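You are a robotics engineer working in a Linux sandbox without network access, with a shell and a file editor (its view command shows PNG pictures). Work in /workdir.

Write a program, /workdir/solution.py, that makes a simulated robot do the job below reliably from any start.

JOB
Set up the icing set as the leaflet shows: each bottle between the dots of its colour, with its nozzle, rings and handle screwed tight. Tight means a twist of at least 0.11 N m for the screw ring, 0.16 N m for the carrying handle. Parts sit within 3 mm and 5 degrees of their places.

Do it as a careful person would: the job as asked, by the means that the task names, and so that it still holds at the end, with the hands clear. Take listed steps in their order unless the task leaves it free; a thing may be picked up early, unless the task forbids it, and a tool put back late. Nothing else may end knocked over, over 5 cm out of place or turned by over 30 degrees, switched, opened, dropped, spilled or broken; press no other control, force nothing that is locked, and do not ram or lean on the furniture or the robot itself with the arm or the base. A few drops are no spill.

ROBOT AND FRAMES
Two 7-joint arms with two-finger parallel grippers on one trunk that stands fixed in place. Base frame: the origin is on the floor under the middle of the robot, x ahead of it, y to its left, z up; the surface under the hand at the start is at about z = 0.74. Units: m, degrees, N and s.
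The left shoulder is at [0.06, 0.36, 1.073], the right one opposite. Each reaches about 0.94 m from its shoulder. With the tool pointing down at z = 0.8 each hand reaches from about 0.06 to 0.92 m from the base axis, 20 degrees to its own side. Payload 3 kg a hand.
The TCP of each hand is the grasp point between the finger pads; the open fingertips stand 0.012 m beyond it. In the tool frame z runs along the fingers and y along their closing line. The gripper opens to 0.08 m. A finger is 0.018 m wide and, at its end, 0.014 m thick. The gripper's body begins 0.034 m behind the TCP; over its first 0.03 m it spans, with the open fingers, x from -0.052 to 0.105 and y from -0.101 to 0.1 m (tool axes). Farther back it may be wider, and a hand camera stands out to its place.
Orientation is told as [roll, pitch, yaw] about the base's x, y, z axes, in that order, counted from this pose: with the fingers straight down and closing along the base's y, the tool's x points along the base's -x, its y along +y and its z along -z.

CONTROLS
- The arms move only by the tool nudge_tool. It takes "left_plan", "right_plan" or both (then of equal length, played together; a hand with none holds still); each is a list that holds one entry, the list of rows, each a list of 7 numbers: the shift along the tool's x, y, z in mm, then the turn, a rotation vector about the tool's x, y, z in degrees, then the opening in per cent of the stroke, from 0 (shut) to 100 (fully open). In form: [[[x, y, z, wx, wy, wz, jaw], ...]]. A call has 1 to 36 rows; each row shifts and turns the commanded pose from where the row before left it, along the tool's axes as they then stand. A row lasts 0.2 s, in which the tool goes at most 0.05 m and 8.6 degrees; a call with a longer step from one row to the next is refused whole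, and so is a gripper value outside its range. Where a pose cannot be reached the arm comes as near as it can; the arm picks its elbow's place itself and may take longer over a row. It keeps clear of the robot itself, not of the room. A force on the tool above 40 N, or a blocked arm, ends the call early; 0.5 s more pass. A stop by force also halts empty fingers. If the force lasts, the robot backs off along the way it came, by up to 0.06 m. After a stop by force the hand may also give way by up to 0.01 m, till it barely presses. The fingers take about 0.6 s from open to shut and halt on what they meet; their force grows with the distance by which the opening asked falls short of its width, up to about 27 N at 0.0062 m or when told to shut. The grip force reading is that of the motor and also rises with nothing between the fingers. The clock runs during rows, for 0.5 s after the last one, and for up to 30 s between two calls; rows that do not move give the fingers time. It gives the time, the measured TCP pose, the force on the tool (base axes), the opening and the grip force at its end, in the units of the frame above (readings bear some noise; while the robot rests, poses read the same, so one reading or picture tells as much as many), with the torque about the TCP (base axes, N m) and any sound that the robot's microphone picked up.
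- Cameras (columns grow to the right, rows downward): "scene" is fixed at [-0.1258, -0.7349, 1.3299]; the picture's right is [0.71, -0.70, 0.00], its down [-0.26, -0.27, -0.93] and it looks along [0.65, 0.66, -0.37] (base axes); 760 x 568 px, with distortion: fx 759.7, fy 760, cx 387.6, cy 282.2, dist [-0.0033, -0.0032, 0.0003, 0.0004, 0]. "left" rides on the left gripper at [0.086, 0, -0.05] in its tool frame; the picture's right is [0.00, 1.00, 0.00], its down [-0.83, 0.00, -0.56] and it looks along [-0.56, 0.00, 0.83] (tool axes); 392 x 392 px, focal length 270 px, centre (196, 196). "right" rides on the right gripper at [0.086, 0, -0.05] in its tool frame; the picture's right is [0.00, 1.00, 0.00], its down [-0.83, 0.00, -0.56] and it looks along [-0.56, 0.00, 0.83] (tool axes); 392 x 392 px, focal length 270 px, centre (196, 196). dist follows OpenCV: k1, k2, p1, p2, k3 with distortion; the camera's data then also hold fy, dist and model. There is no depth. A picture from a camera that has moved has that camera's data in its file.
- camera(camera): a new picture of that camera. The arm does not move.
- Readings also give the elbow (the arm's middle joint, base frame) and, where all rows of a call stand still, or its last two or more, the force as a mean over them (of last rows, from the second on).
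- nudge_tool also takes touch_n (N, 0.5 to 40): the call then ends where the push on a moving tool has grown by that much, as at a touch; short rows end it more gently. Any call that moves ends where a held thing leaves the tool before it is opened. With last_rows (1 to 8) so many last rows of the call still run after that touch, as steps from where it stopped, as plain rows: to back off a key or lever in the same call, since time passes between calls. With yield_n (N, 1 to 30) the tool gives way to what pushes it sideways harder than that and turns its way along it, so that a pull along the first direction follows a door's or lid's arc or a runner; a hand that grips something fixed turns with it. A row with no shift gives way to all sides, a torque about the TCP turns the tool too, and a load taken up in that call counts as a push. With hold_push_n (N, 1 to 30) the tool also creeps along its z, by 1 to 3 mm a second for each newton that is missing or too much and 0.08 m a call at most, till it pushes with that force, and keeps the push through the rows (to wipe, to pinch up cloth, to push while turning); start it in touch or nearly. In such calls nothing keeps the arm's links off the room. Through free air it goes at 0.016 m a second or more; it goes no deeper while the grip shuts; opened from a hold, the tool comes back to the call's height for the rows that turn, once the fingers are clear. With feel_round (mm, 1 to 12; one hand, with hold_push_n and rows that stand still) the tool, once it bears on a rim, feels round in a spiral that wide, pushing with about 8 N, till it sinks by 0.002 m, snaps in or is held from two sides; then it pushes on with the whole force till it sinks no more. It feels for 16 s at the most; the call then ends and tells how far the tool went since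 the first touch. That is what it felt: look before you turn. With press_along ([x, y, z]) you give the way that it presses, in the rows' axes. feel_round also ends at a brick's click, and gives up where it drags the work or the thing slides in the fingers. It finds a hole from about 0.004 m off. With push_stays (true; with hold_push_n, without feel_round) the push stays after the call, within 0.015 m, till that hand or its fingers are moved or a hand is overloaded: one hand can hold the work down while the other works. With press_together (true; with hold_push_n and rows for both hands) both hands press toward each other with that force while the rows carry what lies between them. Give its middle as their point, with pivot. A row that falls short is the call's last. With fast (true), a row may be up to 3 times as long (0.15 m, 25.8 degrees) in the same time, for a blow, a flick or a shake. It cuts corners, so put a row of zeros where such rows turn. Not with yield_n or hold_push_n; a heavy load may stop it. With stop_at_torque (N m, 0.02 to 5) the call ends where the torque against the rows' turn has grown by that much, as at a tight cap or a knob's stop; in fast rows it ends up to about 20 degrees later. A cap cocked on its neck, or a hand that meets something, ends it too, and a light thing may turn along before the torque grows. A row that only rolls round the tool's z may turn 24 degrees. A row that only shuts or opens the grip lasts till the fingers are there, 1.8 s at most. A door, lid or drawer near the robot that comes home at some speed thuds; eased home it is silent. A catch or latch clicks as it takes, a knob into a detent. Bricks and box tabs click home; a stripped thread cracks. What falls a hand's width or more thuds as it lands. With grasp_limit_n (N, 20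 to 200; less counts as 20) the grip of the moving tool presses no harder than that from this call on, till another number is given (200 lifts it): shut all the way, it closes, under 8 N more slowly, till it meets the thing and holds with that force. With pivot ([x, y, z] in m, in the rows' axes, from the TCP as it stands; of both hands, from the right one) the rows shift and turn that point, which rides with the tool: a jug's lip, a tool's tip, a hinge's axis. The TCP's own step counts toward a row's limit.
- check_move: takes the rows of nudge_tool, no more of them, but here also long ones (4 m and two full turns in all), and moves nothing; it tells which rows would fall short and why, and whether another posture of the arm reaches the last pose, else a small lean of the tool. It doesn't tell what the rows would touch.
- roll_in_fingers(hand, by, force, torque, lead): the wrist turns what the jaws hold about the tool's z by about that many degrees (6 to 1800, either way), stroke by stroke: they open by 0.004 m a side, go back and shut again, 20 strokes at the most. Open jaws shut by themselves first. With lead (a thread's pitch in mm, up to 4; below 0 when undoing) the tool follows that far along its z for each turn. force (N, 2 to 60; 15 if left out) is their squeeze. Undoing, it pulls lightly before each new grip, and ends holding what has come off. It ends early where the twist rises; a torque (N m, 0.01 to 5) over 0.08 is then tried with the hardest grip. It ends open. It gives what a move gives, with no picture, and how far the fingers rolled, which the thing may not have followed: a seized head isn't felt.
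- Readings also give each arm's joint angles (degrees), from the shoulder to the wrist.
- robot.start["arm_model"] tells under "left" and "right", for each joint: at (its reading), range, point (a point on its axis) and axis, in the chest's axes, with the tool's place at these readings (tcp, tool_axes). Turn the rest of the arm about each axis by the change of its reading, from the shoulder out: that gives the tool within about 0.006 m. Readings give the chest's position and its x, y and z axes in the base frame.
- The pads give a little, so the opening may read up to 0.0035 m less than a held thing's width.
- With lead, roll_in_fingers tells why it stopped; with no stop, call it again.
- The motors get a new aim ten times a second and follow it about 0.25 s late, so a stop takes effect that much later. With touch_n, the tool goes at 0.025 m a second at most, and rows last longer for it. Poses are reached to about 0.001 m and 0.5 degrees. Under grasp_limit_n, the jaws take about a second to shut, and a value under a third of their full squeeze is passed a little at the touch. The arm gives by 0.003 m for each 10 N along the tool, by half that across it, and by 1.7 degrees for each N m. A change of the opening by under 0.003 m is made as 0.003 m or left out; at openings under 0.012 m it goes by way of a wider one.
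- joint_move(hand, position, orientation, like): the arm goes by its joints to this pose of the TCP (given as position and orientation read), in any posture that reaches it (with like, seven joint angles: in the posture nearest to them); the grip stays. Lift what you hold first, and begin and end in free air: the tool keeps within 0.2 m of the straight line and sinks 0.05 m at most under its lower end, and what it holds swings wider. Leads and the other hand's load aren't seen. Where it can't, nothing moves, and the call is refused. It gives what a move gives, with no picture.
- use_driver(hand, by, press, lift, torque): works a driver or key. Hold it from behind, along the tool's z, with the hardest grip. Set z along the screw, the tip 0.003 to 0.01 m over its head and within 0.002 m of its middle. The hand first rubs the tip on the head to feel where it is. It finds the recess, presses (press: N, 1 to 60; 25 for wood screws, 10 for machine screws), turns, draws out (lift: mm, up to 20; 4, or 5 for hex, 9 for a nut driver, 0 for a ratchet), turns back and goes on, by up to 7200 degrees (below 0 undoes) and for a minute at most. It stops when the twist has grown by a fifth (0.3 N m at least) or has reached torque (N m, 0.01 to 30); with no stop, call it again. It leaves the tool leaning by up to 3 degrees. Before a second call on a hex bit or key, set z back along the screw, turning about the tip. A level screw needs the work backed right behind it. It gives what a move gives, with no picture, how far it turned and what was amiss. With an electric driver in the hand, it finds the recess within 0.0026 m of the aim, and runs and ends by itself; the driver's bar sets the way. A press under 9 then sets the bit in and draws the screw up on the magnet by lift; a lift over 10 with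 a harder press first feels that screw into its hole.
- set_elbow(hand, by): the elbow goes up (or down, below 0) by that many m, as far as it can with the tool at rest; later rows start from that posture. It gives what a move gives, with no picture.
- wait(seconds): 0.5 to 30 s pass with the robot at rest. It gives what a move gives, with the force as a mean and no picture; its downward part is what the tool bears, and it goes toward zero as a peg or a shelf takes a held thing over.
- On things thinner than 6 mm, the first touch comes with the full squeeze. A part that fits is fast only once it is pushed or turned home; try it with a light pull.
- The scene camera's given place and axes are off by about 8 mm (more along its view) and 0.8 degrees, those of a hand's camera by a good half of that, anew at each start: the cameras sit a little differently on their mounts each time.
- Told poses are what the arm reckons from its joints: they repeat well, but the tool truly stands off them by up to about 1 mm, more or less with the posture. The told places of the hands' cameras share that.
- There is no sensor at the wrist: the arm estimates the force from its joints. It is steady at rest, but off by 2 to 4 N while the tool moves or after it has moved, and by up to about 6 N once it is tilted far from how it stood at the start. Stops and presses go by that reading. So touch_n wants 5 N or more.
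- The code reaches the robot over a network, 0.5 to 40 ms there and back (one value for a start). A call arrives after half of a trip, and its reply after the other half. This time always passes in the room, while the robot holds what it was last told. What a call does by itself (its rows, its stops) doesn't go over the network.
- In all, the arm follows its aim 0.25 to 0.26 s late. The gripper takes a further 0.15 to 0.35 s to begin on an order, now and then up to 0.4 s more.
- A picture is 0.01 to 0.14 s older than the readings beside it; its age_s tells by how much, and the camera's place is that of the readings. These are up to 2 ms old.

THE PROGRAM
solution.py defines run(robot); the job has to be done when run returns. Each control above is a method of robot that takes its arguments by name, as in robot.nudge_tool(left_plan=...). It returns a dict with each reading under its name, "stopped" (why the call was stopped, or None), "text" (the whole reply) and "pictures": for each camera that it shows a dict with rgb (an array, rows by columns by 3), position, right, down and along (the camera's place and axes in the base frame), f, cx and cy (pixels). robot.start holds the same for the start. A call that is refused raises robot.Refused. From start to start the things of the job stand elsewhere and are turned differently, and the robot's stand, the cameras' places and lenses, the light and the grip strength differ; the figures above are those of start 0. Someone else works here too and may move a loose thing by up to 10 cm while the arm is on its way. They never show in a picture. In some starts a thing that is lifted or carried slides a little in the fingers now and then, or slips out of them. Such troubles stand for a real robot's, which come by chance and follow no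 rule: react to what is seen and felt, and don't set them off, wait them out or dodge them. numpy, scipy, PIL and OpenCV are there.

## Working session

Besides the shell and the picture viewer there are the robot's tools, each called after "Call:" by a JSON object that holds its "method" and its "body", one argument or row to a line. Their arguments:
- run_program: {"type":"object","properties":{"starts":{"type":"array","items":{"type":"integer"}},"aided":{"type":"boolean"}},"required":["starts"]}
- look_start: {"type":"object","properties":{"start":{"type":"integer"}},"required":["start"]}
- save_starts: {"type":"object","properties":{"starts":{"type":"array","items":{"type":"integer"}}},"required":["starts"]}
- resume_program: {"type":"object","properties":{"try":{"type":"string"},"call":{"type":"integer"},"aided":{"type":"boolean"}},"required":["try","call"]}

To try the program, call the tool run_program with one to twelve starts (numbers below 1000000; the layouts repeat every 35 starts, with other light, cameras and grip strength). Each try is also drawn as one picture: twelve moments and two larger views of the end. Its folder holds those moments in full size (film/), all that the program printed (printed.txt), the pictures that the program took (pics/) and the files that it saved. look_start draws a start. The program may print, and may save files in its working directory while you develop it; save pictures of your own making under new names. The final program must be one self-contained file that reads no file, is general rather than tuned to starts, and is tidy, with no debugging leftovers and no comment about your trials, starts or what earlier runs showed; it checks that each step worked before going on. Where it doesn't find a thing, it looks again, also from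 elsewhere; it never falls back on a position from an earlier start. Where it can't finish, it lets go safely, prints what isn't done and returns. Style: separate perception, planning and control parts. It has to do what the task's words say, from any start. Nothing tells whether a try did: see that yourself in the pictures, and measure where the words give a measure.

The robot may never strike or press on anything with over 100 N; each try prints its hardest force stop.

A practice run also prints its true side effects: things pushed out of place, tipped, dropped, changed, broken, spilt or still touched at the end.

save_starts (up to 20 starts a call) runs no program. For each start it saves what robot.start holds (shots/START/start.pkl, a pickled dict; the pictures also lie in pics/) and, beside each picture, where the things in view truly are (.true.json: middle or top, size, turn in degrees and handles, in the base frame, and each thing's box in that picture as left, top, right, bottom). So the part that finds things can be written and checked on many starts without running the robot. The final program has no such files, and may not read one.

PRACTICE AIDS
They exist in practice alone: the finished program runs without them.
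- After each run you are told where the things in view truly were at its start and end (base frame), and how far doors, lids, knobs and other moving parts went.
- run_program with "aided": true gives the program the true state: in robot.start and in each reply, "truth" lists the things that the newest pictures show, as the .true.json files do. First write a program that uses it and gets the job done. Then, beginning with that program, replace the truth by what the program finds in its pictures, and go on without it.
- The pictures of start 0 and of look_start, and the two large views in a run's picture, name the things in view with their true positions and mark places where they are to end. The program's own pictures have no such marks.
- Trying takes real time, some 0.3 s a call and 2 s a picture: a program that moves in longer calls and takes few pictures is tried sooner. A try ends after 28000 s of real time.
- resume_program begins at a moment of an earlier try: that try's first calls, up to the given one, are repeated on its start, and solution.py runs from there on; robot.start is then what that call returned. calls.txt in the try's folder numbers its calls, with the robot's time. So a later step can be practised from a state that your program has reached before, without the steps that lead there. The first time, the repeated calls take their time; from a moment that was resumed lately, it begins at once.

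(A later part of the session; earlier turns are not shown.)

Call:
{"method": "run_program", "body": {
  "starts": [210,211,212,213,214,215,216,217,218,219,220,221]
}}

```text
start 210: the program ran to its end; ended at 792 s after 248 calls; force stops 0; side effects: none; picture: runs/035_start210/film.png
truly, at the start (base frame, m): marble caddy middle [0.558, 0.251, 0.764], turned -98.0 degrees; chocolate icing bottle middle [0.751, 0.538, 0.789], turned 71.0 degrees; silver star nozzle middle [0.73, -0.03, 0.767], turned -90.0 degrees; pink icing bottle middle [0.702, 0.339, 0.789], turned -92.0 degrees; gold round nozzle middle [0.73, 0.08, 0.767], turned -90.0 degrees; green icing bottle middle [0.531, 0.454, 0.789], turned 160.0 degrees; blue leaf nozzle middle [0.73, 0.025, 0.767], turned -90.0 degrees; screw ring middle [0.599, 0.081, 0.747], turned 47.0 degrees; screw ring middle [0.511, 0.079, 0.747], turned -75.0 degrees; screw ring middle [0.659, 0.037, 0.747], turned -73.0 degrees; carrying handle middle [0.671, -0.088, 0.754], turned 8.0 degrees; nozzle rack middle [0.73, -0.005, 0.753], turned -90.0 degrees; icing set leaflet middle [0.897, 0.256, 0.873], turned -96.0 degrees
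truly, at the end (base frame, m): marble caddy middle [0.558, 0.251, 0.764], turned -98.0 degrees; chocolate icing bottle middle [0.592, 0.295, 0.799], turned 53.0 degrees; silver star nozzle middle [0.592, 0.296, 0.861], turned -58.0 degrees; pink icing bottle middle [0.503, 0.259, 0.799], turned -99.0 degrees; gold round nozzle middle [0.503, 0.259, 0.861], turned -118.0 degrees; green icing bottle middle [0.579, 0.199, 0.799], turned 113.0 degrees; blue leaf nozzle middle [0.579, 0.2, 0.861], turned -39.0 degrees; screw ring middle [0.579, 0.199, 0.846], turned 28.0 degrees; screw ring middle [0.503, 0.259, 0.846], turned -83.0 degrees; screw ring middle [0.592, 0.295, 0.846], turned -110.0 degrees; carrying handle middle [0.558, 0.251, 0.845], turned 28.0 degrees
Setback: the fingers did not close on the ring.
The icing set is assembled.

start 211: the program ran to its end; ended at 766 s after 260 calls; force stops 0; side effects: none; picture: runs/035_start211/film.png
truly, at the start (base frame, m): marble caddy middle [0.567, 0.215, 0.764], turned 95.0 degrees; chocolate icing bottle middle [0.51, 0.466, 0.789], turned -53.0 degrees; silver star nozzle middle [0.676, -0.076, 0.767], turned -91.0 degrees; pink icing bottle middle [0.672, 0.405, 0.789], turned -69.0 degrees; gold round nozzle middle [0.678, 0.034, 0.767], turned -91.0 degrees; green icing bottle middle [0.501, 0.382, 0.789], turned -125.0 degrees; blue leaf nozzle middle [0.677, -0.021, 0.767], turned -91.0 degrees; screw ring middle [0.569, 0.071, 0.747], turned -71.0 degrees; screw ring middle [0.475, -0.018, 0.747], turned -88.0 degrees; screw ring middle [0.596, -0.037, 0.747], turned -70.0 degrees; carrying handle middle [0.675, -0.134, 0.824], turned -91.0 degrees; nozzle rack middle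 [0.676, -0.051, 0.753], turned -91.0 degrees; icing set leaflet middle [0.843, 0.301, 0.873], turned -83.0 degrees
truly, at the end (base frame, m): marble caddy middle [0.567, 0.215, 0.764], turned 95.0 degrees; chocolate icing bottle middle [0.543, 0.164, 0.799], turned -25.0 degrees; silver star nozzle middle [0.543, 0.164, 0.861], turned -132.0 degrees; pink icing bottle middle [0.622, 0.22, 0.799], turned -175.0 degrees; gold round nozzle middle [0.622, 0.22, 0.861], turned -80.0 degrees; green icing bottle middle [0.533, 0.261, 0.799], turned -55.0 degrees; blue leaf nozzle middle [0.533, 0.261, 0.861], turned -73.0 degrees; screw ring middle [0.622, 0.22, 0.846], turned -39.0 degrees; screw ring middle [0.533, 0.261, 0.846], turned -74.0 degrees; screw ring middle [0.543, 0.164, 0.846], turned -118.0 degrees; carrying handle middle [0.567, 0.215, 0.845], turned -68.0 degrees
Setback: stopped in row 3 (left hand): the held thing left the tool; the commanded pose is now the measured one.
Setback: stopped in row 3 (right hand): the held thing left the tool; the commanded pose is now the measured one.
The icing set is assembled.

start 212: the program ran to its end; ended at 696 s after 210 calls; force stops 0; side effects: none; picture: runs/035_start212/film.png
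truly, at the start (base frame, m): marble caddy middle [0.598, 0.048, 0.764], turned -91.0 degrees; chocolate icing bottle middle [0.63, 0.329, 0.789], turned -57.0 degrees; silver star nozzle middle [0.664, -0.203, 0.767], turned -88.0 degrees; pink icing bottle middle [0.655, 0.24, 0.789], turned -74.0 degrees; gold round nozzle middle [0.66, -0.093, 0.767], turned -88.0 degrees; green icing bottle middle [0.487, 0.198, 0.789], turned -158.0 degrees; blue leaf nozzle middle [0.662, -0.148, 0.767], turned -88.0 degrees; screw ring middle [0.462, -0.114, 0.747], turned -156.0 degrees; screw ring middle [0.524, -0.09, 0.747], turned -62.0 degrees; screw ring middle [0.566, -0.261, 0.747], turned -85.0 degrees; carrying handle middle [0.666, -0.261, 0.824], turned -88.0 degrees; icing set leaflet middle [0.832, 0.143, 0.873], turned -85.0 degrees; nozzle rack middle [0.663, -0.178, 0.753], turned -88.0 degrees
truly, at the end (base frame, m): marble caddy middle [0.598, 0.048, 0.764], turned -91.0 degrees; chocolate icing bottle middle [0.626, 0.097, 0.799], turned -31.0 degrees; silver star nozzle middle [0.626, 0.096, 0.861], turned -118.0 degrees; pink icing bottle middle [0.542, 0.049, 0.799], turned -92.0 degrees; gold round nozzle middle [0.542, 0.049, 0.861], turned -70.0 degrees; green icing bottle middle [0.625, -0.001, 0.799], turned -153.0 degrees; blue leaf nozzle middle [0.625, -0.001, 0.861], turned -68.0 degrees; screw ring middle [0.625, -0.001, 0.846], turned -158.0 degrees; screw ring middle [0.542, 0.049, 0.846], turned -80.0 degrees; screw ring middle [0.626, 0.097, 0.846], turned -44.0 degrees; carrying handle middle [0.598, 0.048, 0.845], turned -56.0 degrees
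The icing set is assembled.

start 213: the program ran to its end; ended at 816 s after 303 calls; force stops 0; side effects: none; picture: runs/035_start213/film.png
truly, at the start (base frame, m): marble caddy middle [0.62, 0.167, 0.764], turned 2.0 degrees; chocolate icing bottle middle [0.698, 0.422, 0.789], turned -66.0 degrees; silver star nozzle middle [0.694, -0.171, 0.767], turned -94.0 degrees; pink icing bottle middle [0.696, 0.346, 0.789], turned -100.0 degrees; gold round nozzle middle [0.701, -0.061, 0.767], turned -94.0 degrees; green icing bottle middle [0.451, 0.266, 0.789], turned -124.0 degrees; blue leaf nozzle middle [0.698, -0.116, 0.767], turned -94.0 degrees; screw ring middle [0.576, 0.018, 0.747], turned -66.0 degrees; screw ring middle [0.585, -0.067, 0.747], turned -121.0 degrees; screw ring middle [0.552, -0.159, 0.747], turned -118.0 degrees; carrying handle middle [0.711, -0.232, 0.762], turned -85.0 degrees; icing set leaflet middle [0.844, 0.256, 0.873], turned -91.0 degrees; nozzle rack middle [0.696, -0.146, 0.753], turned -94.0 degrees
truly, at the end (base frame, m): marble caddy middle [0.62, 0.167, 0.764], turned 2.0 degrees; chocolate icing bottle middle [0.57, 0.192, 0.799], turned -117.0 degrees; silver star nozzle middle [0.571, 0.192, 0.861], turned -45.0 degrees; pink icing bottle middle [0.622, 0.111, 0.799], turned -88.0 degrees; gold round nozzle middle [0.622, 0.112, 0.861], turned -84.0 degrees; green icing bottle middle [0.667, 0.196, 0.799], turned -147.0 degrees; blue leaf nozzle middle [0.668, 0.196, 0.861], turned -128.0 degrees; screw ring middle [0.622, 0.111, 0.846], turned -82.0 degrees; screw ring middle [0.667, 0.196, 0.846], turned -109.0 degrees; screw ring middle [0.57, 0.192, 0.846], turned -112.0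 degrees; carrying handle middle [0.62, 0.167, 0.845], turned 128.0 degrees
Setback: stopped in row 3 (left hand): the held thing left the tool; the commanded pose is now the measured one.
The icing set is assembled.

start 214: the program ran to its end; ended at 754 s after 229 calls; force stops 0; side effects: none; picture: runs/035_start214/film.png
truly, at the start (base frame, m): marble caddy middle [0.609, 0.094, 0.764], turned -94.0 degrees; chocolate icing bottle middle [0.536, 0.376, 0.789], turned -153.0 degrees; silver star nozzle middle [0.777, -0.126, 0.767], turned -94.0 degrees; pink icing bottle middle [0.636, 0.272, 0.789], turned 26.0 degrees; gold round nozzle middle [0.785, -0.016, 0.767], turned -94.0 degrees; green icing bottle middle [0.51, 0.282, 0.789], turned -114.0 degrees; blue leaf nozzle middle [0.781, -0.071, 0.767], turned -94.0 degrees; screw ring middle [0.53, -0.116, 0.747], turned -10.0 degrees; screw ring middle [0.641, -0.153, 0.747], turned 155.0 degrees; screw ring middle [0.696, -0.141, 0.747], turned -94.0 degrees; carrying handle middle [0.777, -0.169, 0.759], turned 52.0 degrees; icing set leaflet middle [0.876, 0.245, 0.873], turned -93.0 degrees; nozzle rack middle [0.779, -0.101, 0.753], turned -94.0 degrees
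truly, at the end (base frame, m): marble caddy middle [0.609, 0.094, 0.764], turned -94.0 degrees; chocolate icing bottle middle [0.64, 0.14, 0.799], turned -124.0 degrees; silver star nozzle middle [0.639, 0.14, 0.861], turned -48.0 degrees; pink icing bottle middle [0.553, 0.098, 0.799], turned -5.0 degrees; gold round nozzle middle [0.552, 0.098, 0.861], turned -59.0 degrees; green icing bottle middle [0.632, 0.044, 0.799], turned -64.0 degrees; blue leaf nozzle middle [0.632, 0.044, 0.861], turned -88.0 degrees; screw ring middle [0.553, 0.098, 0.846], turned -9.0 degrees; screw ring middle [0.64, 0.14, 0.846], turned 169.0 degrees; screw ring middle [0.632, 0.044, 0.846], turned -61.0 degrees; carrying handle middle [0.609, 0.094, 0.845], turned 140.0 degrees
The icing set is assembled.

start 215: the program ran to its end; ended at 734 s after 227 calls; force stops 0; side effects: none; picture: runs/035_start215/film.png
truly, at the start (base frame, m): marble caddy middle [0.627, 0.105, 0.764], turned 108.0 degrees; chocolate icing bottle middle [0.74, 0.383, 0.789], turned 122.0 degrees; silver star nozzle middle [0.784, -0.191, 0.767], turned -89.0 degrees; pink icing bottle middle [0.749, 0.3, 0.789], turned -118.0 degrees; gold round nozzle middle [0.782, -0.081, 0.767], turned -89.0 degrees; green icing bottle middle [0.624, 0.282, 0.789], turned 48.0 degrees; blue leaf nozzle middle [0.783, -0.136, 0.767], turned -89.0 degrees; screw ring middle [0.679, -0.082, 0.747], turned -96.0 degrees; screw ring middle [0.701, -0.137, 0.747], turned 99.0 degrees; screw ring middle [0.582, -0.174, 0.747], turned -61.0 degrees; carrying handle middle [0.785, -0.249, 0.824], turned -89.0 degrees; nozzle rack middle [0.784, -0.166, 0.753], turned -89.0 degrees
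truly, at the end (base frame, m): marble caddy middle [0.627, 0.105, 0.764], turned 108.0 degrees; chocolate icing bottle middle [0.615, 0.051, 0.799], turned 78.0 degrees; silver star nozzle middle [0.615, 0.051, 0.861], turned 60.0 degrees; pink icing bottle middle [0.68, 0.123, 0.799], turned -162.0 degrees; gold round nozzle middle [0.68, 0.122, 0.861], turned -77.0 degrees; green icing bottle middle [0.585, 0.142, 0.799], turned 48.0 degrees; blue leaf nozzle middle [0.585, 0.142, 0.861], turned -62.0 degrees; screw ring middle [0.68, 0.123, 0.846], turned -100.0 degrees; screw ring middle [0.585, 0.142, 0.846], turned 122.0 degrees; screw ring middle [0.615, 0.051, 0.846], turned -107.0 degrees; carrying handle middle [0.627, 0.105, 0.845], turned -58.0 degrees
Setback: the fingers did not close on the gold nozzle.
The icing set is assembled.

start 216: the program ran to its end; ended at 719 s after 212 calls; force stops 0; side effects: none; picture: runs/035_start216/film.png
truly, at the start (base frame, m): marble caddy middle [0.621, 0.107, 0.764], turned 101.0 degrees; chocolate icing bottle middle [0.617, 0.36, 0.789], turned 157.0 degrees; silver star nozzle middle [0.705, -0.18, 0.767], turned -112.0 degrees; pink icing bottle middle [0.659, 0.277, 0.789], turned -121.0 degrees; gold round nozzle middle [0.747, -0.078, 0.767], turned -112.0 degrees; green icing bottle middle [0.476, 0.267, 0.789], turned -105.0 degrees; blue leaf nozzle middle [0.726, -0.129, 0.767], turned -112.0 degrees; screw ring middle [0.471, -0.014, 0.747], turned -79.0 degrees; screw ring middle [0.481, -0.118, 0.747], turned 74.0 degrees; screw ring middle [0.506, -0.238, 0.747], turned -125.0 degrees; carrying handle middle [0.683, -0.233, 0.824], turned -112.0 degrees;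 nozzle rack middle [0.714, -0.157, 0.753], turned -112.0 degrees; icing set leaflet middle [0.867, 0.288, 0.873], turned -89.0 degrees
truly, at the end (base frame, m): marble caddy middle [0.621, 0.107, 0.764], turned 101.0 degrees; chocolate icing bottle middle [0.602, 0.054, 0.799], turned 72.0 degrees; silver star nozzle middle [0.602, 0.053, 0.861], turned -143.0 degrees; pink icing bottle middle [0.675, 0.117, 0.799], turned -169.0 degrees; gold round nozzle middle [0.675, 0.117, 0.861], turned -105.0 degrees; green icing bottle middle [0.584, 0.149, 0.799], turned -49.0 degrees; blue leaf nozzle middle [0.584, 0.149, 0.861], turned -62.0 degrees; screw ring middle [0.675, 0.117, 0.846], turned -75.0 degrees; screw ring middle [0.584, 0.149, 0.846], turned 82.0 degrees; screw ring middle [0.602, 0.054, 0.846], turned -112.0 degrees; carrying handle middle [0.621, 0.107, 0.845], turned -93.0 degrees
The icing set is assembled.

start 217: the program ran to its end; ended at 711 s after 215 calls; force stops 0; side effects: none; picture: runs/035_start217/film.png
truly, at the start (base frame, m): marble caddy middle [0.648, 0.086, 0.764], turned 79.0 degrees; chocolate icing bottle middle [0.594, 0.416, 0.789], turned 30.0 degrees; silver star nozzle middle [0.745, -0.186, 0.767], turned -86.0 degrees; pink icing bottle middle [0.73, 0.32, 0.789], turned 145.0 degrees; gold round nozzle middle [0.737, -0.077, 0.767], turned -86.0 degrees; green icing bottle middle [0.601, 0.247, 0.789], turned 64.0 degrees; blue leaf nozzle middle [0.741, -0.131, 0.767], turned -86.0 degrees; screw ring middle [0.541, -0.077, 0.747], turned -115.0 degrees; screw ring middle [0.613, -0.109, 0.747], turned -87.0 degrees; screw ring middle [0.673, -0.218, 0.747], turned -84.0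 degrees; carrying handle middle [0.749, -0.244, 0.824], turned -86.0 degrees; nozzle rack middle [0.743, -0.161, 0.753], turned -86.0 degrees; icing set leaflet middle [0.915, 0.135, 0.873], turned -94.0 degrees
truly, at the end (base frame, m): marble caddy middle [0.648, 0.086, 0.764], turned 79.0 degrees; chocolate icing bottle middle [0.611, 0.043, 0.799], turned 49.0 degrees; silver star nozzle middle [0.611, 0.043, 0.861], turned 62.0 degrees; pink icing bottle middle [0.703, 0.075, 0.799], turned 79.0 degrees; gold round nozzle middle [0.704, 0.075, 0.861], turned -77.0 degrees; green icing bottle middle [0.63, 0.139, 0.799], turned 19.0 degrees; blue leaf nozzle middle [0.63, 0.138, 0.861], turned -56.0 degrees; screw ring middle [0.63, 0.139, 0.846], turned -112.0 degrees; screw ring middle [0.703, 0.075, 0.846], turned -95.0 degrees; screw ring middle [0.611, 0.043, 0.846], turned 0.0 degrees; carrying handle middle [0.648, 0.086, 0.845], turned -56.0 degrees
The icing set is assembled.

start 218: the program ran to its end; ended at 771 s after 224 calls; force stops 0; side effects: none; picture: runs/035_start218/film.png
truly, at the start (base frame, m): marble caddy middle [0.583, 0.109, 0.764], turned 3.0 degrees; chocolate icing bottle middle [0.548, 0.453, 0.789], turned -134.0 degrees; silver star nozzle middle [0.791, -0.134, 0.767], turned -95.0 degrees; pink icing bottle middle [0.641, 0.259, 0.789], turned -98.0 degrees; gold round nozzle middle [0.799, -0.025, 0.767], turned -95.0 degrees; green icing bottle middle [0.547, 0.321, 0.789], turned -121.0 degrees; blue leaf nozzle middle [0.795, -0.079, 0.767], turned -95.0 degrees; screw ring middle [0.503, -0.068, 0.747], turned -57.0 degrees; screw ring middle [0.652, -0.037, 0.747], turned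 -102.0 degrees; screw ring middle [0.706, -0.149, 0.747], turned -97.0 degrees; carrying handle middle [0.765, -0.19, 0.76], turned -152.0 degrees; icing set leaflet middle [0.835, 0.319, 0.873], turned -95.0 degrees; nozzle rack middle [0.793, -0.109, 0.753], turned -95.0 degrees
truly, at the end (base frame, m): marble caddy middle [0.583, 0.109, 0.764], turned 3.0 degrees; chocolate icing bottle middle [0.534, 0.135, 0.799], turned -118.0 degrees; silver star nozzle middle [0.534, 0.135, 0.861], turned -54.0 degrees; pink icing bottle middle [0.586, 0.053, 0.799], turned -86.0 degrees; gold round nozzle middle [0.586, 0.053, 0.861], turned -33.0 degrees; green icing bottle middle [0.63, 0.139, 0.799], turned -148.0 degrees; blue leaf nozzle middle [0.631, 0.139, 0.861], turned -65.0 degrees; screw ring middle [0.63, 0.139, 0.846], turned -54.0 degrees; screw ring middle [0.586, 0.053, 0.846], turned -118.0 degrees; screw ring middle [0.534, 0.135, 0.846], turned -42.0 degrees; carrying handle middle [0.583, 0.109, 0.845], turned 73.0 degrees
The icing set is assembled.

start 219: the program ran to its end; ended at 776 s after 245 calls; force stops 0; side effects: none; picture: runs/035_start219/film.png
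truly, at the start (base frame, m): marble caddy middle [0.619, 0.102, 0.764], turned -76.0 degrees; chocolate icing bottle middle [0.545, 0.418, 0.789], turned 84.0 degrees; silver star nozzle middle [0.733, -0.17, 0.767], turned -88.0 degrees; pink icing bottle middle [0.715, 0.263, 0.789], turned -62.0 degrees; gold round nozzle middle [0.73, -0.06, 0.767], turned -88.0 degrees; green icing bottle middle [0.631, 0.276, 0.789], turned -101.0 degrees; blue leaf nozzle middle [0.732, -0.115, 0.767], turned -88.0 degrees; screw ring middle [0.489, -0.065, 0.747], turned -78.0 degrees; screw ring middle [0.583, -0.129, 0.747], turned -111.0 degrees; screw ring middle [0.632, -0.209, 0.747], turned -113.0 degrees; carrying handle middle [0.616, -0.336, 0.754], turned 44.0 degrees; nozzle rack middle [0.733, -0.145, 0.753], turned -88.0 degrees; icing set leaflet middle [0.869, 0.241, 0.873], turned -92.0 degrees
truly, at the end (base frame, m): marble caddy middle [0.619, 0.102, 0.764], turned -76.0 degrees; chocolate icing bottle middle [0.634, 0.156, 0.799], turned -16.0 degrees; silver star nozzle middle [0.634, 0.156, 0.861], turned -58.0 degrees; pink icing bottle middle [0.564, 0.089, 0.799], turned -76.0 degrees; gold round nozzle middle [0.564, 0.089, 0.861], turned -69.0 degrees; green icing bottle middle [0.657, 0.061, 0.799], turned -46.0 degrees; blue leaf nozzle middle [0.658, 0.061, 0.861], turned -79.0 degrees; screw ring middle [0.564, 0.089, 0.846], turned -73.0 degrees; screw ring middle [0.657, 0.061, 0.846], turned -107.0 degrees; screw ring middle [0.634, 0.156, 0.846], turned -98.0 degrees; carrying handle middle [0.619, 0.102, 0.845], turned 178.0 degrees
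Setback: stopped in row 3 (left hand): the held thing left the tool; the commanded pose is now the measured one.
The icing set is assembled.

start 220: the program ran to its end; ended at 787 s after 246 calls; force stops 0; side effects: none; picture: runs/035_start220/film.png
truly, at the start (base frame, m): marble caddy middle [0.722, 0.113, 0.764], turned -1.0 degrees; chocolate icing bottle middle [0.647, 0.352, 0.789], turned -105.0 degrees; silver star nozzle middle [0.791, -0.134, 0.767], turned -91.0 degrees; pink icing bottle middle [0.796, 0.316, 0.789], turned 106.0 degrees; gold round nozzle middle [0.792, -0.024, 0.767], turned -91.0 degrees; green icing bottle middle [0.552, 0.262, 0.789], turned -58.0 degrees; blue leaf nozzle middle [0.791, -0.079, 0.767], turned -91.0 degrees; screw ring middle [0.665, -0.044, 0.747], turned -57.0 degrees; screw ring middle [0.623, -0.156, 0.747], turned -92.0 degrees; screw ring middle [0.727, -0.108, 0.747], turned -85.0 degrees; carrying handle middle [0.79, -0.192, 0.824], turned -91.0 degrees; nozzle rack middle [0.791, -0.109, 0.753], turned -91.0 degrees
truly, at the end (base frame, m): marble caddy middle [0.722, 0.113, 0.764], turned -1.0 degrees; chocolate icing bottle middle [0.674, 0.142, 0.799], turned -121.0 degrees; silver star nozzle middle [0.674, 0.142, 0.861], turned 30.0 degrees; pink icing bottle middle [0.72, 0.058, 0.799], turned 87.0 degrees; gold round nozzle middle [0.721, 0.058, 0.861], turned -95.0 degrees; green icing bottle middle [0.771, 0.14, 0.799], turned -62.0 degrees; blue leaf nozzle middle [0.77, 0.14, 0.861], turned -127.0 degrees; screw ring middle [0.72, 0.058, 0.846], turned -62.0 degrees; screw ring middle [0.674, 0.142, 0.846], turned -79.0 degrees; screw ring middle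 [0.771, 0.14, 0.846], turned 25.0 degrees; carrying handle middle [0.722, 0.113, 0.845], turned -52.0 degrees
The icing set is assembled.

start 221: the program ran to its end; ended at 737 s after 235 calls; force stops 0; side effects: none; picture: runs/035_start221/film.png
truly, at the start (base frame, m): marble caddy middle [0.553, 0.191, 0.764], turned -178.0 degrees; chocolate icing bottle middle [0.639, 0.557, 0.789], turned -19.0 degrees; silver star nozzle middle [0.785, -0.045, 0.767], turned -86.0 degrees; pink icing bottle middle [0.728, 0.317, 0.789], turned -172.0 degrees; gold round nozzle middle [0.777, 0.065, 0.767], turned -86.0 degrees; green icing bottle middle [0.71, 0.393, 0.789], turned -4.0 degrees; blue leaf nozzle middle [0.781, 0.01, 0.767], turned -86.0 degrees; screw ring middle [0.699, 0.117, 0.747], turned -79.0 degrees; screw ring middle [0.524, -0.024, 0.747], turned 174.0 degrees; screw ring middle [0.628, -0.108, 0.747], turned -68.0 degrees; carrying handle middle [0.789, -0.102, 0.824], turned -86.0 degrees; nozzle rack middle [0.783, -0.02, 0.753], turned -86.0 degrees
truly, at the end (base frame, m): marble caddy middle [0.553, 0.191, 0.764], turned -178.0 degrees; chocolate icing bottle middle [0.602, 0.165, 0.799], turned 61.0 degrees; silver star nozzle middle [0.602, 0.164, 0.861], turned -137.0 degrees; pink icing bottle middle [0.551, 0.247, 0.799], turned 91.0 degrees; gold round nozzle middle [0.551, 0.247, 0.861], turned -76.0 degrees; green icing bottle middle [0.505, 0.161, 0.799], turned 33.0 degrees; blue leaf nozzle middle [0.505, 0.16, 0.861], turned -139.0 degrees; screw ring middle [0.551, 0.247, 0.846], turned -168.0 degrees; screw ring middle [0.505, 0.161, 0.846], turned 169.0 degrees; screw ring middle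 [0.602, 0.165, 0.846], turned -78.0 degrees; carrying handle middle [0.553, 0.191, 0.845], turned -65.0 degrees
Setback: the pink bottle is hemmed in.
Setback: stopped in row 12 (left hand): the held thing left the tool; the commanded pose is now the measured one.
The icing set is assembled.
```

Call:
{"method": "run_program", "body": {
  "starts": [222,223,224,225,226,227,228,229,230,231,232,233]
}}

```text
start 222: the program ran to its end; ended at 713 s after 210 calls; force stops 0; side effects: none; picture: runs/036_start222/film.png
truly, at the start (base frame, m): marble caddy middle [0.501, 0.269, 0.764], turned -89.0 degrees; chocolate icing bottle middle [0.514, 0.542, 0.789], turned -103.0 degrees; silver star nozzle middle [0.669, -0.083, 0.767], turned -101.0 degrees; pink icing bottle middle [0.624, 0.475, 0.789], turned 172.0 degrees; gold round nozzle middle [0.691, 0.025, 0.767], turned -101.0 degrees; green icing bottle middle [0.641, 0.308, 0.789], turned -108.0 degrees; blue leaf nozzle middle [0.68, -0.029, 0.767], turned -101.0 degrees; screw ring middle [0.48, 0.125, 0.747], turned -121.0 degrees; screw ring middle [0.585, 0.049, 0.747], turned -177.0 degrees; screw ring middle [0.589, -0.027, 0.747], turned 171.0 degrees; carrying handle middle [0.658, -0.139, 0.824], turned -101.0 degrees; nozzle rack middle [0.674, -0.058, 0.753], turned -101.0 degrees; icing set leaflet middle [0.836, 0.361, 0.873], turned -99.0 degrees
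truly, at the end (base frame, m): marble caddy middle [0.501, 0.269, 0.764], turned -89.0 degrees; chocolate icing bottle middle [0.528, 0.318, 0.799], turned -119.0 degrees; silver star nozzle middle [0.528, 0.318, 0.861], turned -112.0 degrees; pink icing bottle middle [0.446, 0.267, 0.799], turned 93.0 degrees; gold round nozzle middle [0.446, 0.268, 0.861], turned -80.0 degrees; green icing bottle middle [0.53, 0.221, 0.799], turned -149.0 degrees; blue leaf nozzle middle [0.529, 0.222, 0.861], turned -51.0 degrees; screw ring middle [0.446, 0.267, 0.846], turned -127.0 degrees; screw ring middle [0.53, 0.221, 0.846], turned -172.0 degrees; screw ring middle [0.528, 0.318, 0.846], turned -175.0 degrees; carrying handle middle [0.501, 0.269, 0.845], turned -60.0 degrees
The icing set is assembled.

start 223: the program ran to its end; ended at 814 s after 247 calls; force stops 0; side effects: none; picture: runs/036_start223/film.png
truly, at the start (base frame, m): marble caddy middle [0.539, 0.084, 0.764], turned -89.0 degrees; chocolate icing bottle middle [0.611, 0.336, 0.789], turned 96.0 degrees; silver star nozzle middle [0.76, -0.181, 0.767], turned -88.0 degrees; pink icing bottle middle [0.745, 0.174, 0.789], turned -53.0 degrees; gold round nozzle middle [0.756, -0.071, 0.767], turned -88.0 degrees; green icing bottle middle [0.767, 0.28, 0.789], turned -73.0 degrees; blue leaf nozzle middle [0.758, -0.126, 0.767], turned -88.0 degrees; screw ring middle [0.784, 0.005, 0.747], turned -120.0 degrees; screw ring middle [0.585, -0.115, 0.747], turned -142.0 degrees; screw ring middle [0.671, -0.204, 0.747], turned -89.0 degrees; carrying handle middle [0.738, -0.259, 0.759], turned -141.0 degrees; nozzle rack middle [0.759, -0.156, 0.753], turned -88.0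 degrees; icing set leaflet middle [0.942, 0.139, 0.873], turned -84.0 degrees
truly, at the end (base frame, m): marble caddy middle [0.539, 0.084, 0.764], turned -89.0 degrees; chocolate icing bottle middle [0.567, 0.132, 0.799], turned 152.0 degrees; silver star nozzle middle [0.567, 0.132, 0.861], turned -57.0 degrees; pink icing bottle middle [0.483, 0.083, 0.799], turned -91.0 degrees; gold round nozzle middle [0.483, 0.083, 0.861], turned -80.0 degrees; green icing bottle middle [0.568, 0.036, 0.799], turned -59.0 degrees; blue leaf nozzle middle [0.567, 0.036, 0.861], turned -68.0 degrees; screw ring middle [0.568, 0.036, 0.846], turned 131.0 degrees; screw ring middle [0.483, 0.083, 0.846], turned -151.0 degrees; screw ring middle [0.567, 0.132, 0.846], turned -7.0 degrees; carrying handle middle [0.539, 0.084, 0.845], turned 55.0 degrees
The icing set is assembled.

start 224: the program ran to its end; ended at 698 s after 200 calls; force stops 0; side effects: none; picture: runs/036_start224/film.png
truly, at the start (base frame, m): marble caddy middle [0.516, 0.118, 0.764], turned 2.0 degrees; chocolate icing bottle middle [0.64, 0.421, 0.789], turned -9.0 degrees; silver star nozzle middle [0.684, -0.127, 0.767], turned -89.0 degrees; pink icing bottle middle [0.678, 0.181, 0.789], turned -86.0 degrees; gold round nozzle middle [0.681, -0.017, 0.767], turned -89.0 degrees; green icing bottle middle [0.671, 0.262, 0.789], turned -116.0 degrees; blue leaf nozzle middle [0.683, -0.072, 0.767], turned -89.0 degrees; screw ring middle [0.52, -0.047, 0.747], turned -133.0 degrees; screw ring middle [0.528, -0.155, 0.747], turned -100.0 degrees; screw ring middle [0.57, -0.238, 0.747], turned -117.0 degrees; carrying handle middle [0.685, -0.185, 0.824], turned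 -89.0 degrees; icing set leaflet middle [0.857, 0.129, 0.873], turned -92.0 degrees; nozzle rack middle [0.683, -0.102, 0.753], turned -89.0 degrees
truly, at the end (base frame, m): marble caddy middle [0.516, 0.118, 0.764], turned 2.0 degrees; chocolate icing bottle middle [0.466, 0.145, 0.799], turned -28.0 degrees; silver star nozzle middle [0.466, 0.146, 0.861], turned -129.0 degrees; pink icing bottle middle [0.517, 0.062, 0.799], turned -88.0 degrees; gold round nozzle middle [0.517, 0.062, 0.861], turned -48.0 degrees; green icing bottle middle [0.563, 0.148, 0.799], turned -147.0 degrees; blue leaf nozzle middle [0.563, 0.147, 0.861], turned -60.0 degrees; screw ring middle [0.517, 0.062, 0.846], turned -180.0 degrees; screw ring middle [0.563, 0.148, 0.846], turned -98.0 degrees; screw ring middle [0.466, 0.145, 0.846], turned -93.0 degrees; carrying handle middle [0.516, 0.118, 0.845], turned -60.0 degrees
The icing set is assembled.

start 225: the program ran to its end; ended at 798 s after 239 calls; force stops 0; side effects: none; picture: runs/036_start225/film.png
truly, at the start (base frame, m): marble caddy middle [0.719, 0.113, 0.764], turned 2.0 degrees; chocolate icing bottle middle [0.69, 0.407, 0.789], turned 46.0 degrees; silver star nozzle middle [0.814, -0.201, 0.767], turned -79.0 degrees; pink icing bottle middle [0.771, 0.316, 0.789], turned -93.0 degrees; gold round nozzle middle [0.793, -0.093, 0.767], turned -79.0 degrees; green icing bottle middle [0.656, 0.32, 0.789], turned 179.0 degrees; blue leaf nozzle middle [0.804, -0.147, 0.767], turned -79.0 degrees; screw ring middle [0.698, -0.045, 0.747], turned 0.0 degrees; screw ring middle [0.631, -0.079, 0.747], turned -116.0 degrees; screw ring middle [0.592, -0.155, 0.747], turned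 -103.0 degrees; carrying handle middle [0.826, -0.258, 0.824], turned -79.0 degrees
truly, at the end (base frame, m): marble caddy middle [0.719, 0.113, 0.764], turned 2.0 degrees; chocolate icing bottle middle [0.669, 0.14, 0.799], turned 63.0 degrees; silver star nozzle middle [0.669, 0.14, 0.861], turned 36.0 degrees; pink icing bottle middle [0.721, 0.057, 0.799], turned 180.0 degrees; gold round nozzle middle [0.722, 0.057, 0.861], turned -71.0 degrees; green icing bottle middle [0.767, 0.143, 0.799], turned -148.0 degrees; blue leaf nozzle middle [0.767, 0.142, 0.861], turned 2.0 degrees; screw ring middle [0.721, 0.057, 0.846], turned 52.0 degrees; screw ring middle [0.767, 0.143, 0.846], turned -112.0 degrees; screw ring middle [0.669, 0.14, 0.846], turned -86.0 degrees; carrying handle middle [0.719, 0.113, 0.845], turned -23.0 degrees
Setback: stopped in row 3 (left hand): the held thing left the tool; the commanded pose is now the measured one.
The icing set is assembled.

start 226: the program ran to its end; ended at 710 s after 212 calls; force stops 0; side effects: none; picture: runs/036_start226/film.png
truly, at the start (base frame, m): marble caddy middle [0.553, 0.073, 0.764], turned -113.0 degrees; chocolate icing bottle middle [0.663, 0.365, 0.789], turned -85.0 degrees; silver star nozzle middle [0.831, -0.209, 0.767], turned -69.0 degrees; pink icing bottle middle [0.769, 0.172, 0.789], turned 167.0 degrees; gold round nozzle middle [0.791, -0.107, 0.767], turned -69.0 degrees; green icing bottle middle [0.768, 0.274, 0.789], turned 56.0 degrees; blue leaf nozzle middle [0.811, -0.158, 0.767], turned -69.0 degrees; screw ring middle [0.717, -0.014, 0.747], turned 142.0 degrees; screw ring middle [0.599, -0.214, 0.747], turned -84.0 degrees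; screw ring middle [0.698, -0.258, 0.747], turned -68.0 degrees; carrying handle middle [0.852, -0.263, 0.824], turned -69.0 degrees
truly, at the end (base frame, m): marble caddy middle [0.553, 0.073, 0.764], turned -113.0 degrees; chocolate icing bottle middle [0.598, 0.106, 0.799], turned -53.0 degrees; silver star nozzle middle [0.598, 0.106, 0.861], turned 60.0 degrees; pink icing bottle middle [0.502, 0.094, 0.799], turned 158.0 degrees; gold round nozzle middle [0.503, 0.094, 0.861], turned -42.0 degrees; green icing bottle middle [0.56, 0.018, 0.799], turned 7.0 degrees; blue leaf nozzle middle [0.56, 0.018, 0.861], turned -53.0 degrees; screw ring middle [0.502, 0.094, 0.846], turned 147.0 degrees; screw ring middle [0.56, 0.018, 0.846], turned -80.0 degrees; screw ring middle [0.598, 0.106, 0.846], turned -47.0 degrees; carrying handle middle [0.553, 0.073, 0.845], turned -95.0 degrees
The icing set is assembled.

start 227: the program ran to its end; ended at 711 s after 230 calls; force stops 0; side effects: none; picture: runs/036_start227/film.png
truly, at the start (base frame, m): marble caddy middle [0.649, 0.205, 0.764], turned 8.0 degrees; chocolate icing bottle middle [0.608, 0.497, 0.789], turned 23.0 degrees; silver star nozzle middle [0.805, -0.013, 0.767], turned -88.0 degrees; pink icing bottle middle [0.808, 0.356, 0.789], turned 174.0 degrees; gold round nozzle middle [0.8, 0.097, 0.767], turned -88.0 degrees; green icing bottle middle [0.616, 0.367, 0.789], turned -75.0 degrees; blue leaf nozzle middle [0.803, 0.042, 0.767], turned -88.0 degrees; screw ring middle [0.613, 0.042, 0.747], turned -88.0 degrees; screw ring middle [0.67, 0.065, 0.747], turned -83.0 degrees; screw ring middle [0.716, -0.052, 0.747], turned -119.0 degrees; carrying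 handle middle [0.807, -0.071, 0.824], turned -88.0 degrees; nozzle rack middle [0.804, 0.012, 0.753], turned -88.0 degrees
truly, at the end (base frame, m): marble caddy middle [0.649, 0.205, 0.764], turned 8.0 degrees; chocolate icing bottle middle [0.597, 0.225, 0.799], turned 68.0 degrees; silver star nozzle middle [0.597, 0.225, 0.861], turned -148.0 degrees; pink icing bottle middle [0.656, 0.15, 0.799], turned 98.0 degrees; gold round nozzle middle [0.656, 0.15, 0.861], turned -97.0 degrees; green icing bottle middle [0.692, 0.24, 0.799], turned -51.0 degrees; blue leaf nozzle middle [0.692, 0.24, 0.861], turned -135.0 degrees; screw ring middle [0.692, 0.24, 0.846], turned -84.0 degrees; screw ring middle [0.656, 0.15, 0.846], turned -89.0 degrees; screw ring middle [0.597, 0.225, 0.846], turned -168.0 degrees; carrying handle middle [0.649, 0.205, 0.845], turned 19.0 degrees
The icing set is assembled.

start 228: the program ran to its end; ended at 764 s after 228 calls; force stops 0; side effects: none; picture: runs/036_start228/film.png
truly, at the start (base frame, m): marble caddy middle [0.614, 0.088, 0.764], turned -85.0 degrees; chocolate icing bottle middle [0.633, 0.459, 0.789], turned 17.0 degrees; silver star nozzle middle [0.671, -0.191, 0.767], turned -81.0 degrees; pink icing bottle middle [0.689, 0.275, 0.789], turned -63.0 degrees; gold round nozzle middle [0.653, -0.082, 0.767], turned -81.0 degrees; green icing bottle middle [0.51, 0.264, 0.789], turned 99.0 degrees; blue leaf nozzle middle [0.662, -0.137, 0.767], turned -81.0 degrees; screw ring middle [0.468, 0.024, 0.747], turned -170.0 degrees; screw ring middle [0.458, -0.06, 0.747], turned -65.0 degrees; screw ring middle [0.595, -0.224, 0.747], turned -80.0 degrees; carrying handle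 middle [0.668, -0.277, 0.759], turned -107.0 degrees; icing set leaflet middle [0.861, 0.199, 0.873], turned -91.0 degrees; nozzle rack middle [0.667, -0.166, 0.753], turned -81.0 degrees
truly, at the end (base frame, m): marble caddy middle [0.614, 0.088, 0.764], turned -85.0 degrees; chocolate icing bottle middle [0.638, 0.138, 0.799], turned 66.0 degrees; silver star nozzle middle [0.638, 0.138, 0.861], turned -46.0 degrees; pink icing bottle middle [0.558, 0.084, 0.799], turned -86.0 degrees; gold round nozzle middle [0.558, 0.084, 0.861], turned -78.0 degrees; green icing bottle middle [0.645, 0.042, 0.799], turned 36.0 degrees; blue leaf nozzle middle [0.646, 0.043, 0.861], turned -63.0 degrees; screw ring middle [0.558, 0.084, 0.846], turned -157.0 degrees; screw ring middle [0.645, 0.042, 0.846], turned -57.0 degrees; screw ring middle [0.638, 0.138, 0.846], turned 26.0 degrees; carrying handle middle [0.614, 0.088, 0.845], turned 50.0 degrees
The icing set is assembled.

start 229: the program ran to its end; ended at 742 s after 224 calls; force stops 0; side effects: none; picture: runs/036_start229/film.png
truly, at the start (base frame, m): marble caddy middle [0.542, 0.218, 0.764], turned 7.0 degrees; chocolate icing bottle middle [0.654, 0.45, 0.789], turned -118.0 degrees; silver star nozzle middle [0.704, -0.079, 0.767], turned -102.0 degrees; pink icing bottle middle [0.639, 0.373, 0.789], turned -70.0 degrees; gold round nozzle middle [0.726, 0.029, 0.767], turned -102.0 degrees; green icing bottle middle [0.511, 0.395, 0.789], turned -112.0 degrees; blue leaf nozzle middle [0.715, -0.025, 0.767], turned -102.0 degrees; screw ring middle [0.446, 0.046, 0.747], turned -69.0 degrees; screw ring middle [0.498, -0.031, 0.747], turned -158.0 degrees; screw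 ring middle [0.586, -0.09, 0.747], turned 79.0 degrees; carrying handle middle [0.692, -0.135, 0.824], turned -102.0 degrees; icing set leaflet middle [0.844, 0.39, 0.873], turned -99.0 degrees; nozzle rack middle [0.709, -0.054, 0.753], turned -102.0 degrees
truly, at the end (base frame, m): marble caddy middle [0.542, 0.218, 0.764], turned 6.0 degrees; chocolate icing bottle middle [0.49, 0.24, 0.799], turned -112.0 degrees; silver star nozzle middle [0.49, 0.241, 0.861], turned -134.0 degrees; pink icing bottle middle [0.548, 0.162, 0.799], turned -84.0 degrees; gold round nozzle middle [0.548, 0.162, 0.861], turned -93.0 degrees; green icing bottle middle [0.587, 0.251, 0.799], turned -146.0 degrees; blue leaf nozzle middle [0.587, 0.251, 0.861], turned -91.0 degrees; screw ring middle [0.548, 0.162, 0.846], turned -86.0 degrees; screw ring middle [0.49, 0.24, 0.846], turned -161.0 degrees; screw ring middle [0.587, 0.251, 0.846], turned 67.0 degrees; carrying handle middle [0.542, 0.218, 0.845], turned -60.0 degrees
Setback: the fingers did not close on the ring.
The icing set is assembled.

start 230: the program ran to its end; ended at 912 s after 336 calls; force stops 0; side effects: none; picture: runs/036_start230/film.png
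truly, at the start (base frame, m): marble caddy middle [0.703, 0.08, 0.764], turned -98.0 degrees; chocolate icing bottle middle [0.601, 0.342, 0.789], turned 132.0 degrees; silver star nozzle middle [0.84, -0.195, 0.767], turned -75.0 degrees; pink icing bottle middle [0.735, 0.291, 0.789], turned 63.0 degrees; gold round nozzle middle [0.811, -0.088, 0.767], turned -75.0 degrees; green icing bottle middle [0.634, 0.254, 0.789], turned -80.0 degrees; blue leaf nozzle middle [0.825, -0.142, 0.767], turned -75.0 degrees; screw ring middle [0.549, 0.026, 0.747], turned -60.0 degrees; screw ring middle [0.564, -0.112, 0.747], turned -70.0 degrees; screw ring middle [0.704, -0.206, 0.747], turned -162.0 degrees; carrying handle middle [0.86, -0.276, 0.759], turned -38.0 degrees
truly, at the end (base frame, m): marble caddy middle [0.703, 0.08, 0.764], turned -98.0 degrees; chocolate icing bottle middle [0.737, 0.125, 0.799], turned -127.0 degrees; silver star nozzle middle [0.737, 0.124, 0.861], turned -85.0 degrees; pink icing bottle middle [0.648, 0.088, 0.799], turned -7.0 degrees; gold round nozzle middle [0.648, 0.088, 0.861], turned -67.0 degrees; green icing bottle middle [0.724, 0.028, 0.799], turned -67.0 degrees; blue leaf nozzle middle [0.723, 0.028, 0.861], turned -56.0 degrees; screw ring middle [0.648, 0.088, 0.846], turned -66.0 degrees; screw ring middle [0.737, 0.125, 0.846], turned 134.0 degrees; screw ring middle [0.724, 0.028, 0.846], turned -149.0 degrees; carrying handle middle [0.703, 0.08, 0.845], turned -13.0 degrees
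Setback: stopped in row 6 (left hand): the held thing left the tool; the commanded pose is now the measured one.
Setback: stopped in row 6 (left hand): the held thing left the tool; the commanded pose is now the measured one.
Setback: stopped in row 14 (right hand): the held thing left the tool; the commanded pose is now the measured one.
The icing set is assembled.

start 231: the program ran to its end; ended at 766 s after 252 calls; force stops 0; side effects: none; picture: runs/036_start231/film.png
truly, at the start (base frame, m): marble caddy middle [0.64, 0.197, 0.764], turned 11.0 degrees; chocolate icing bottle middle [0.64, 0.442, 0.789], turned -84.0 degrees; silver star nozzle middle [0.779, -0.11, 0.767], turned -88.0 degrees; pink icing bottle middle [0.761, 0.401, 0.789], turned -70.0 degrees; gold round nozzle middle [0.774, 0.0, 0.767], turned -88.0 degrees; green icing bottle middle [0.686, 0.357, 0.789], turned -75.0 degrees; blue leaf nozzle middle [0.776, -0.055, 0.767], turned -88.0 degrees; screw ring middle [0.622, 0.027, 0.747], turned -96.0 degrees; screw ring middle [0.565, -0.024, 0.747], turned -70.0 degrees; screw ring middle [0.579, -0.103, 0.747], turned -157.0 degrees; carrying handle middle [0.781, -0.168, 0.824], turned -88.0 degrees; icing set leaflet middle [0.934, 0.23, 0.873], turned -92.0 degrees
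truly, at the end (base frame, m): marble caddy middle [0.64, 0.197, 0.764], turned 11.0 degrees; chocolate icing bottle middle [0.587, 0.216, 0.799], turned -109.0 degrees; silver star nozzle middle [0.587, 0.216, 0.861], turned -87.0 degrees; pink icing bottle middle [0.65, 0.142, 0.799], turned -169.0 degrees; gold round nozzle middle [0.65, 0.142, 0.861], turned -60.0 degrees; green icing bottle middle [0.683, 0.234, 0.799], turned -49.0 degrees; blue leaf nozzle middle [0.683, 0.234, 0.861], turned -144.0 degrees; screw ring middle [0.65, 0.142, 0.846], turned -44.0 degrees; screw ring middle [0.683, 0.234, 0.846], turned -65.0 degrees; screw ring middle [0.587, 0.216, 0.846], turned -146.0 degrees; carrying handle middle [0.64, 0.197, 0.845], turned -39.0 degrees
Setback: stopped in row 3 (left hand): the held thing left the tool; the commanded pose is now the measured one.
The icing set is assembled.

start 232: the program ran to its end; ended at 720 s after 210 calls; force stops 0; side effects: none; picture: runs/036_start232/film.png
truly, at the start (base frame, m): marble caddy middle [0.471, 0.154, 0.764], turned -2.0 degrees; chocolate icing bottle middle [0.696, 0.406, 0.789], turned -85.0 degrees; silver star nozzle middle [0.736, -0.137, 0.767], turned -109.0 degrees; pink icing bottle middle [0.638, 0.225, 0.789], turned -119.0 degrees; gold round nozzle middle [0.772, -0.033, 0.767], turned -109.0 degrees; green icing bottle middle [0.683, 0.306, 0.789], turned -30.0 degrees; blue leaf nozzle middle [0.754, -0.085, 0.767], turned -109.0 degrees; screw ring middle [0.699, 0.109, 0.747], turned -54.0 degrees; screw ring middle [0.592, -0.032, 0.747], turned -82.0 degrees; screw ring middle [0.579, -0.156, 0.747], turned -75.0 degrees; carrying handle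 middle [0.717, -0.191, 0.824], turned -109.0 degrees; icing set leaflet middle [0.857, 0.362, 0.873], turned -92.0 degrees; nozzle rack middle [0.744, -0.113, 0.753], turned -109.0 degrees
truly, at the end (base frame, m): marble caddy middle [0.471, 0.154, 0.764], turned -2.0 degrees; chocolate icing bottle middle [0.423, 0.183, 0.799], turned -30.0 degrees; silver star nozzle middle [0.424, 0.183, 0.861], turned -88.0 degrees; pink icing bottle middle [0.47, 0.097, 0.799], turned -92.0 degrees; gold round nozzle middle [0.47, 0.097, 0.861], turned -58.0 degrees; green icing bottle middle [0.52, 0.181, 0.799], turned 28.0 degrees; blue leaf nozzle middle [0.52, 0.181, 0.861], turned -53.0 degrees; screw ring middle [0.52, 0.181, 0.846], turned -39.0 degrees; screw ring middle [0.47, 0.097, 0.846], turned -89.0 degrees; screw ring middle [0.423, 0.183, 0.846], turned -59.0 degrees; carrying handle middle [0.471, 0.154, 0.845], turned -68.0 degrees
The icing set is assembled.

start 233: the program ran to its end; ended at 722 s after 209 calls; force stops 0; side effects: none; picture: runs/036_start233/film.png
truly, at the start (base frame, m): marble caddy middle [0.609, 0.139, 0.764], turned -98.0 degrees; chocolate icing bottle middle [0.666, 0.427, 0.789], turned -56.0 degrees; silver star nozzle middle [0.687, -0.18, 0.767], turned -90.0 degrees; pink icing bottle middle [0.689, 0.309, 0.789], turned -4.0 degrees; gold round nozzle middle [0.687, -0.07, 0.767], turned -90.0 degrees; green icing bottle middle [0.444, 0.208, 0.789], turned -54.0 degrees; blue leaf nozzle middle [0.687, -0.125, 0.767], turned -90.0 degrees; screw ring middle [0.609, -0.015, 0.747], turned -52.0 degrees; screw ring middle [0.506, -0.08, 0.747], turned -98.0 degrees; screw ring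 middle [0.533, -0.151, 0.747], turned 140.0 degrees; carrying handle middle [0.686, -0.238, 0.824], turned -90.0 degrees; nozzle rack middle [0.687, -0.155, 0.753], turned -90.0 degrees; icing set leaflet middle [0.875, 0.187, 0.873], turned -91.0 degrees
truly, at the end (base frame, m): marble caddy middle [0.609, 0.139, 0.764], turned -98.0 degrees; chocolate icing bottle middle [0.644, 0.183, 0.799], turned -39.0 degrees; silver star nozzle middle [0.644, 0.183, 0.861], turned -110.0 degrees; pink icing bottle middle [0.553, 0.148, 0.799], turned -9.0 degrees; gold round nozzle middle [0.554, 0.148, 0.861], turned -71.0 degrees; green icing bottle middle [0.63, 0.088, 0.799], turned -67.0 degrees; blue leaf nozzle middle [0.629, 0.087, 0.861], turned -69.0 degrees; screw ring middle [0.553, 0.148, 0.846], turned -71.0 degrees; screw ring middle [0.63, 0.088, 0.846], turned -94.0 degrees; screw ring middle [0.644, 0.183, 0.846], turned 152.0 degrees; carrying handle middle [0.609, 0.139, 0.845], turned -60.0 degrees
The icing set is assembled.
```

```bash
cd /workdir && ls runs/035_start215/pics | wc -l; ls runs/035_start215/pics | grep png | tr '\n' ' '; echo; awk '{print $1,$2,$4}' runs/035_start215/calls.txt | grep -n "camera" | awk '{printf "%s@%s ",$1,$2}' | sed 's/[0-9]*://g'
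```

```text
106
000_left.png 000_right.png 000_scene.png 003_left.png 006_left.png 008_left.png 010_left.png 014_left.png 017_left.png 022_right.png 025_right.png 027_right.png 031_right.png 034_right.png 039_right.png 042_right.png 046_left.png 054_left.png 060_left.png 062_left.png 070_left.png 076_left.png 078_left.png 086_left.png 092_left.png 097_right.png 106_right.png 109_right.png 112_right.png 115_right.png 117_right.png 125_right.png 130_right.png 135_right.png 144_right.png 148_right.png 152_right.png 155_right.png 161_right.png 165_right.png 169_right.png 176_left.png 183_left.png 195_left.png 198_right.png 205_right.png 217_right.png 221_left.png 227_left.png 240_left.png 246_right.png 252_right.png 264_right.png 
3@4.9 5@6.9 7@8.9 9@11.4 12@14.8 15@18.1 19@26.0 21@27.9 23@30.1 26@33.4 29@36.7 33@44.5 35@47.1 38@67.0 44@76.8 49@83.7 51@85.5 57@95.5 62@102.1 64@104.7 70@118.3 75@125.1 79@134.2 87@145.8 90@149.6 92@151.7 95@155.7 97@158.9 103@170.9 108@176.4 112@184.5 120@200.5 123@203.1 127@212.3 129@215.1 135@226.0 138@228.8 142@233.6 148@245.5 154@256.9 164@349.0 167@356.8 173@370.2 183@458.9 187@468.7 193@480.1 203@568.2 209@578.5 215@592.2 225@727.9 
```

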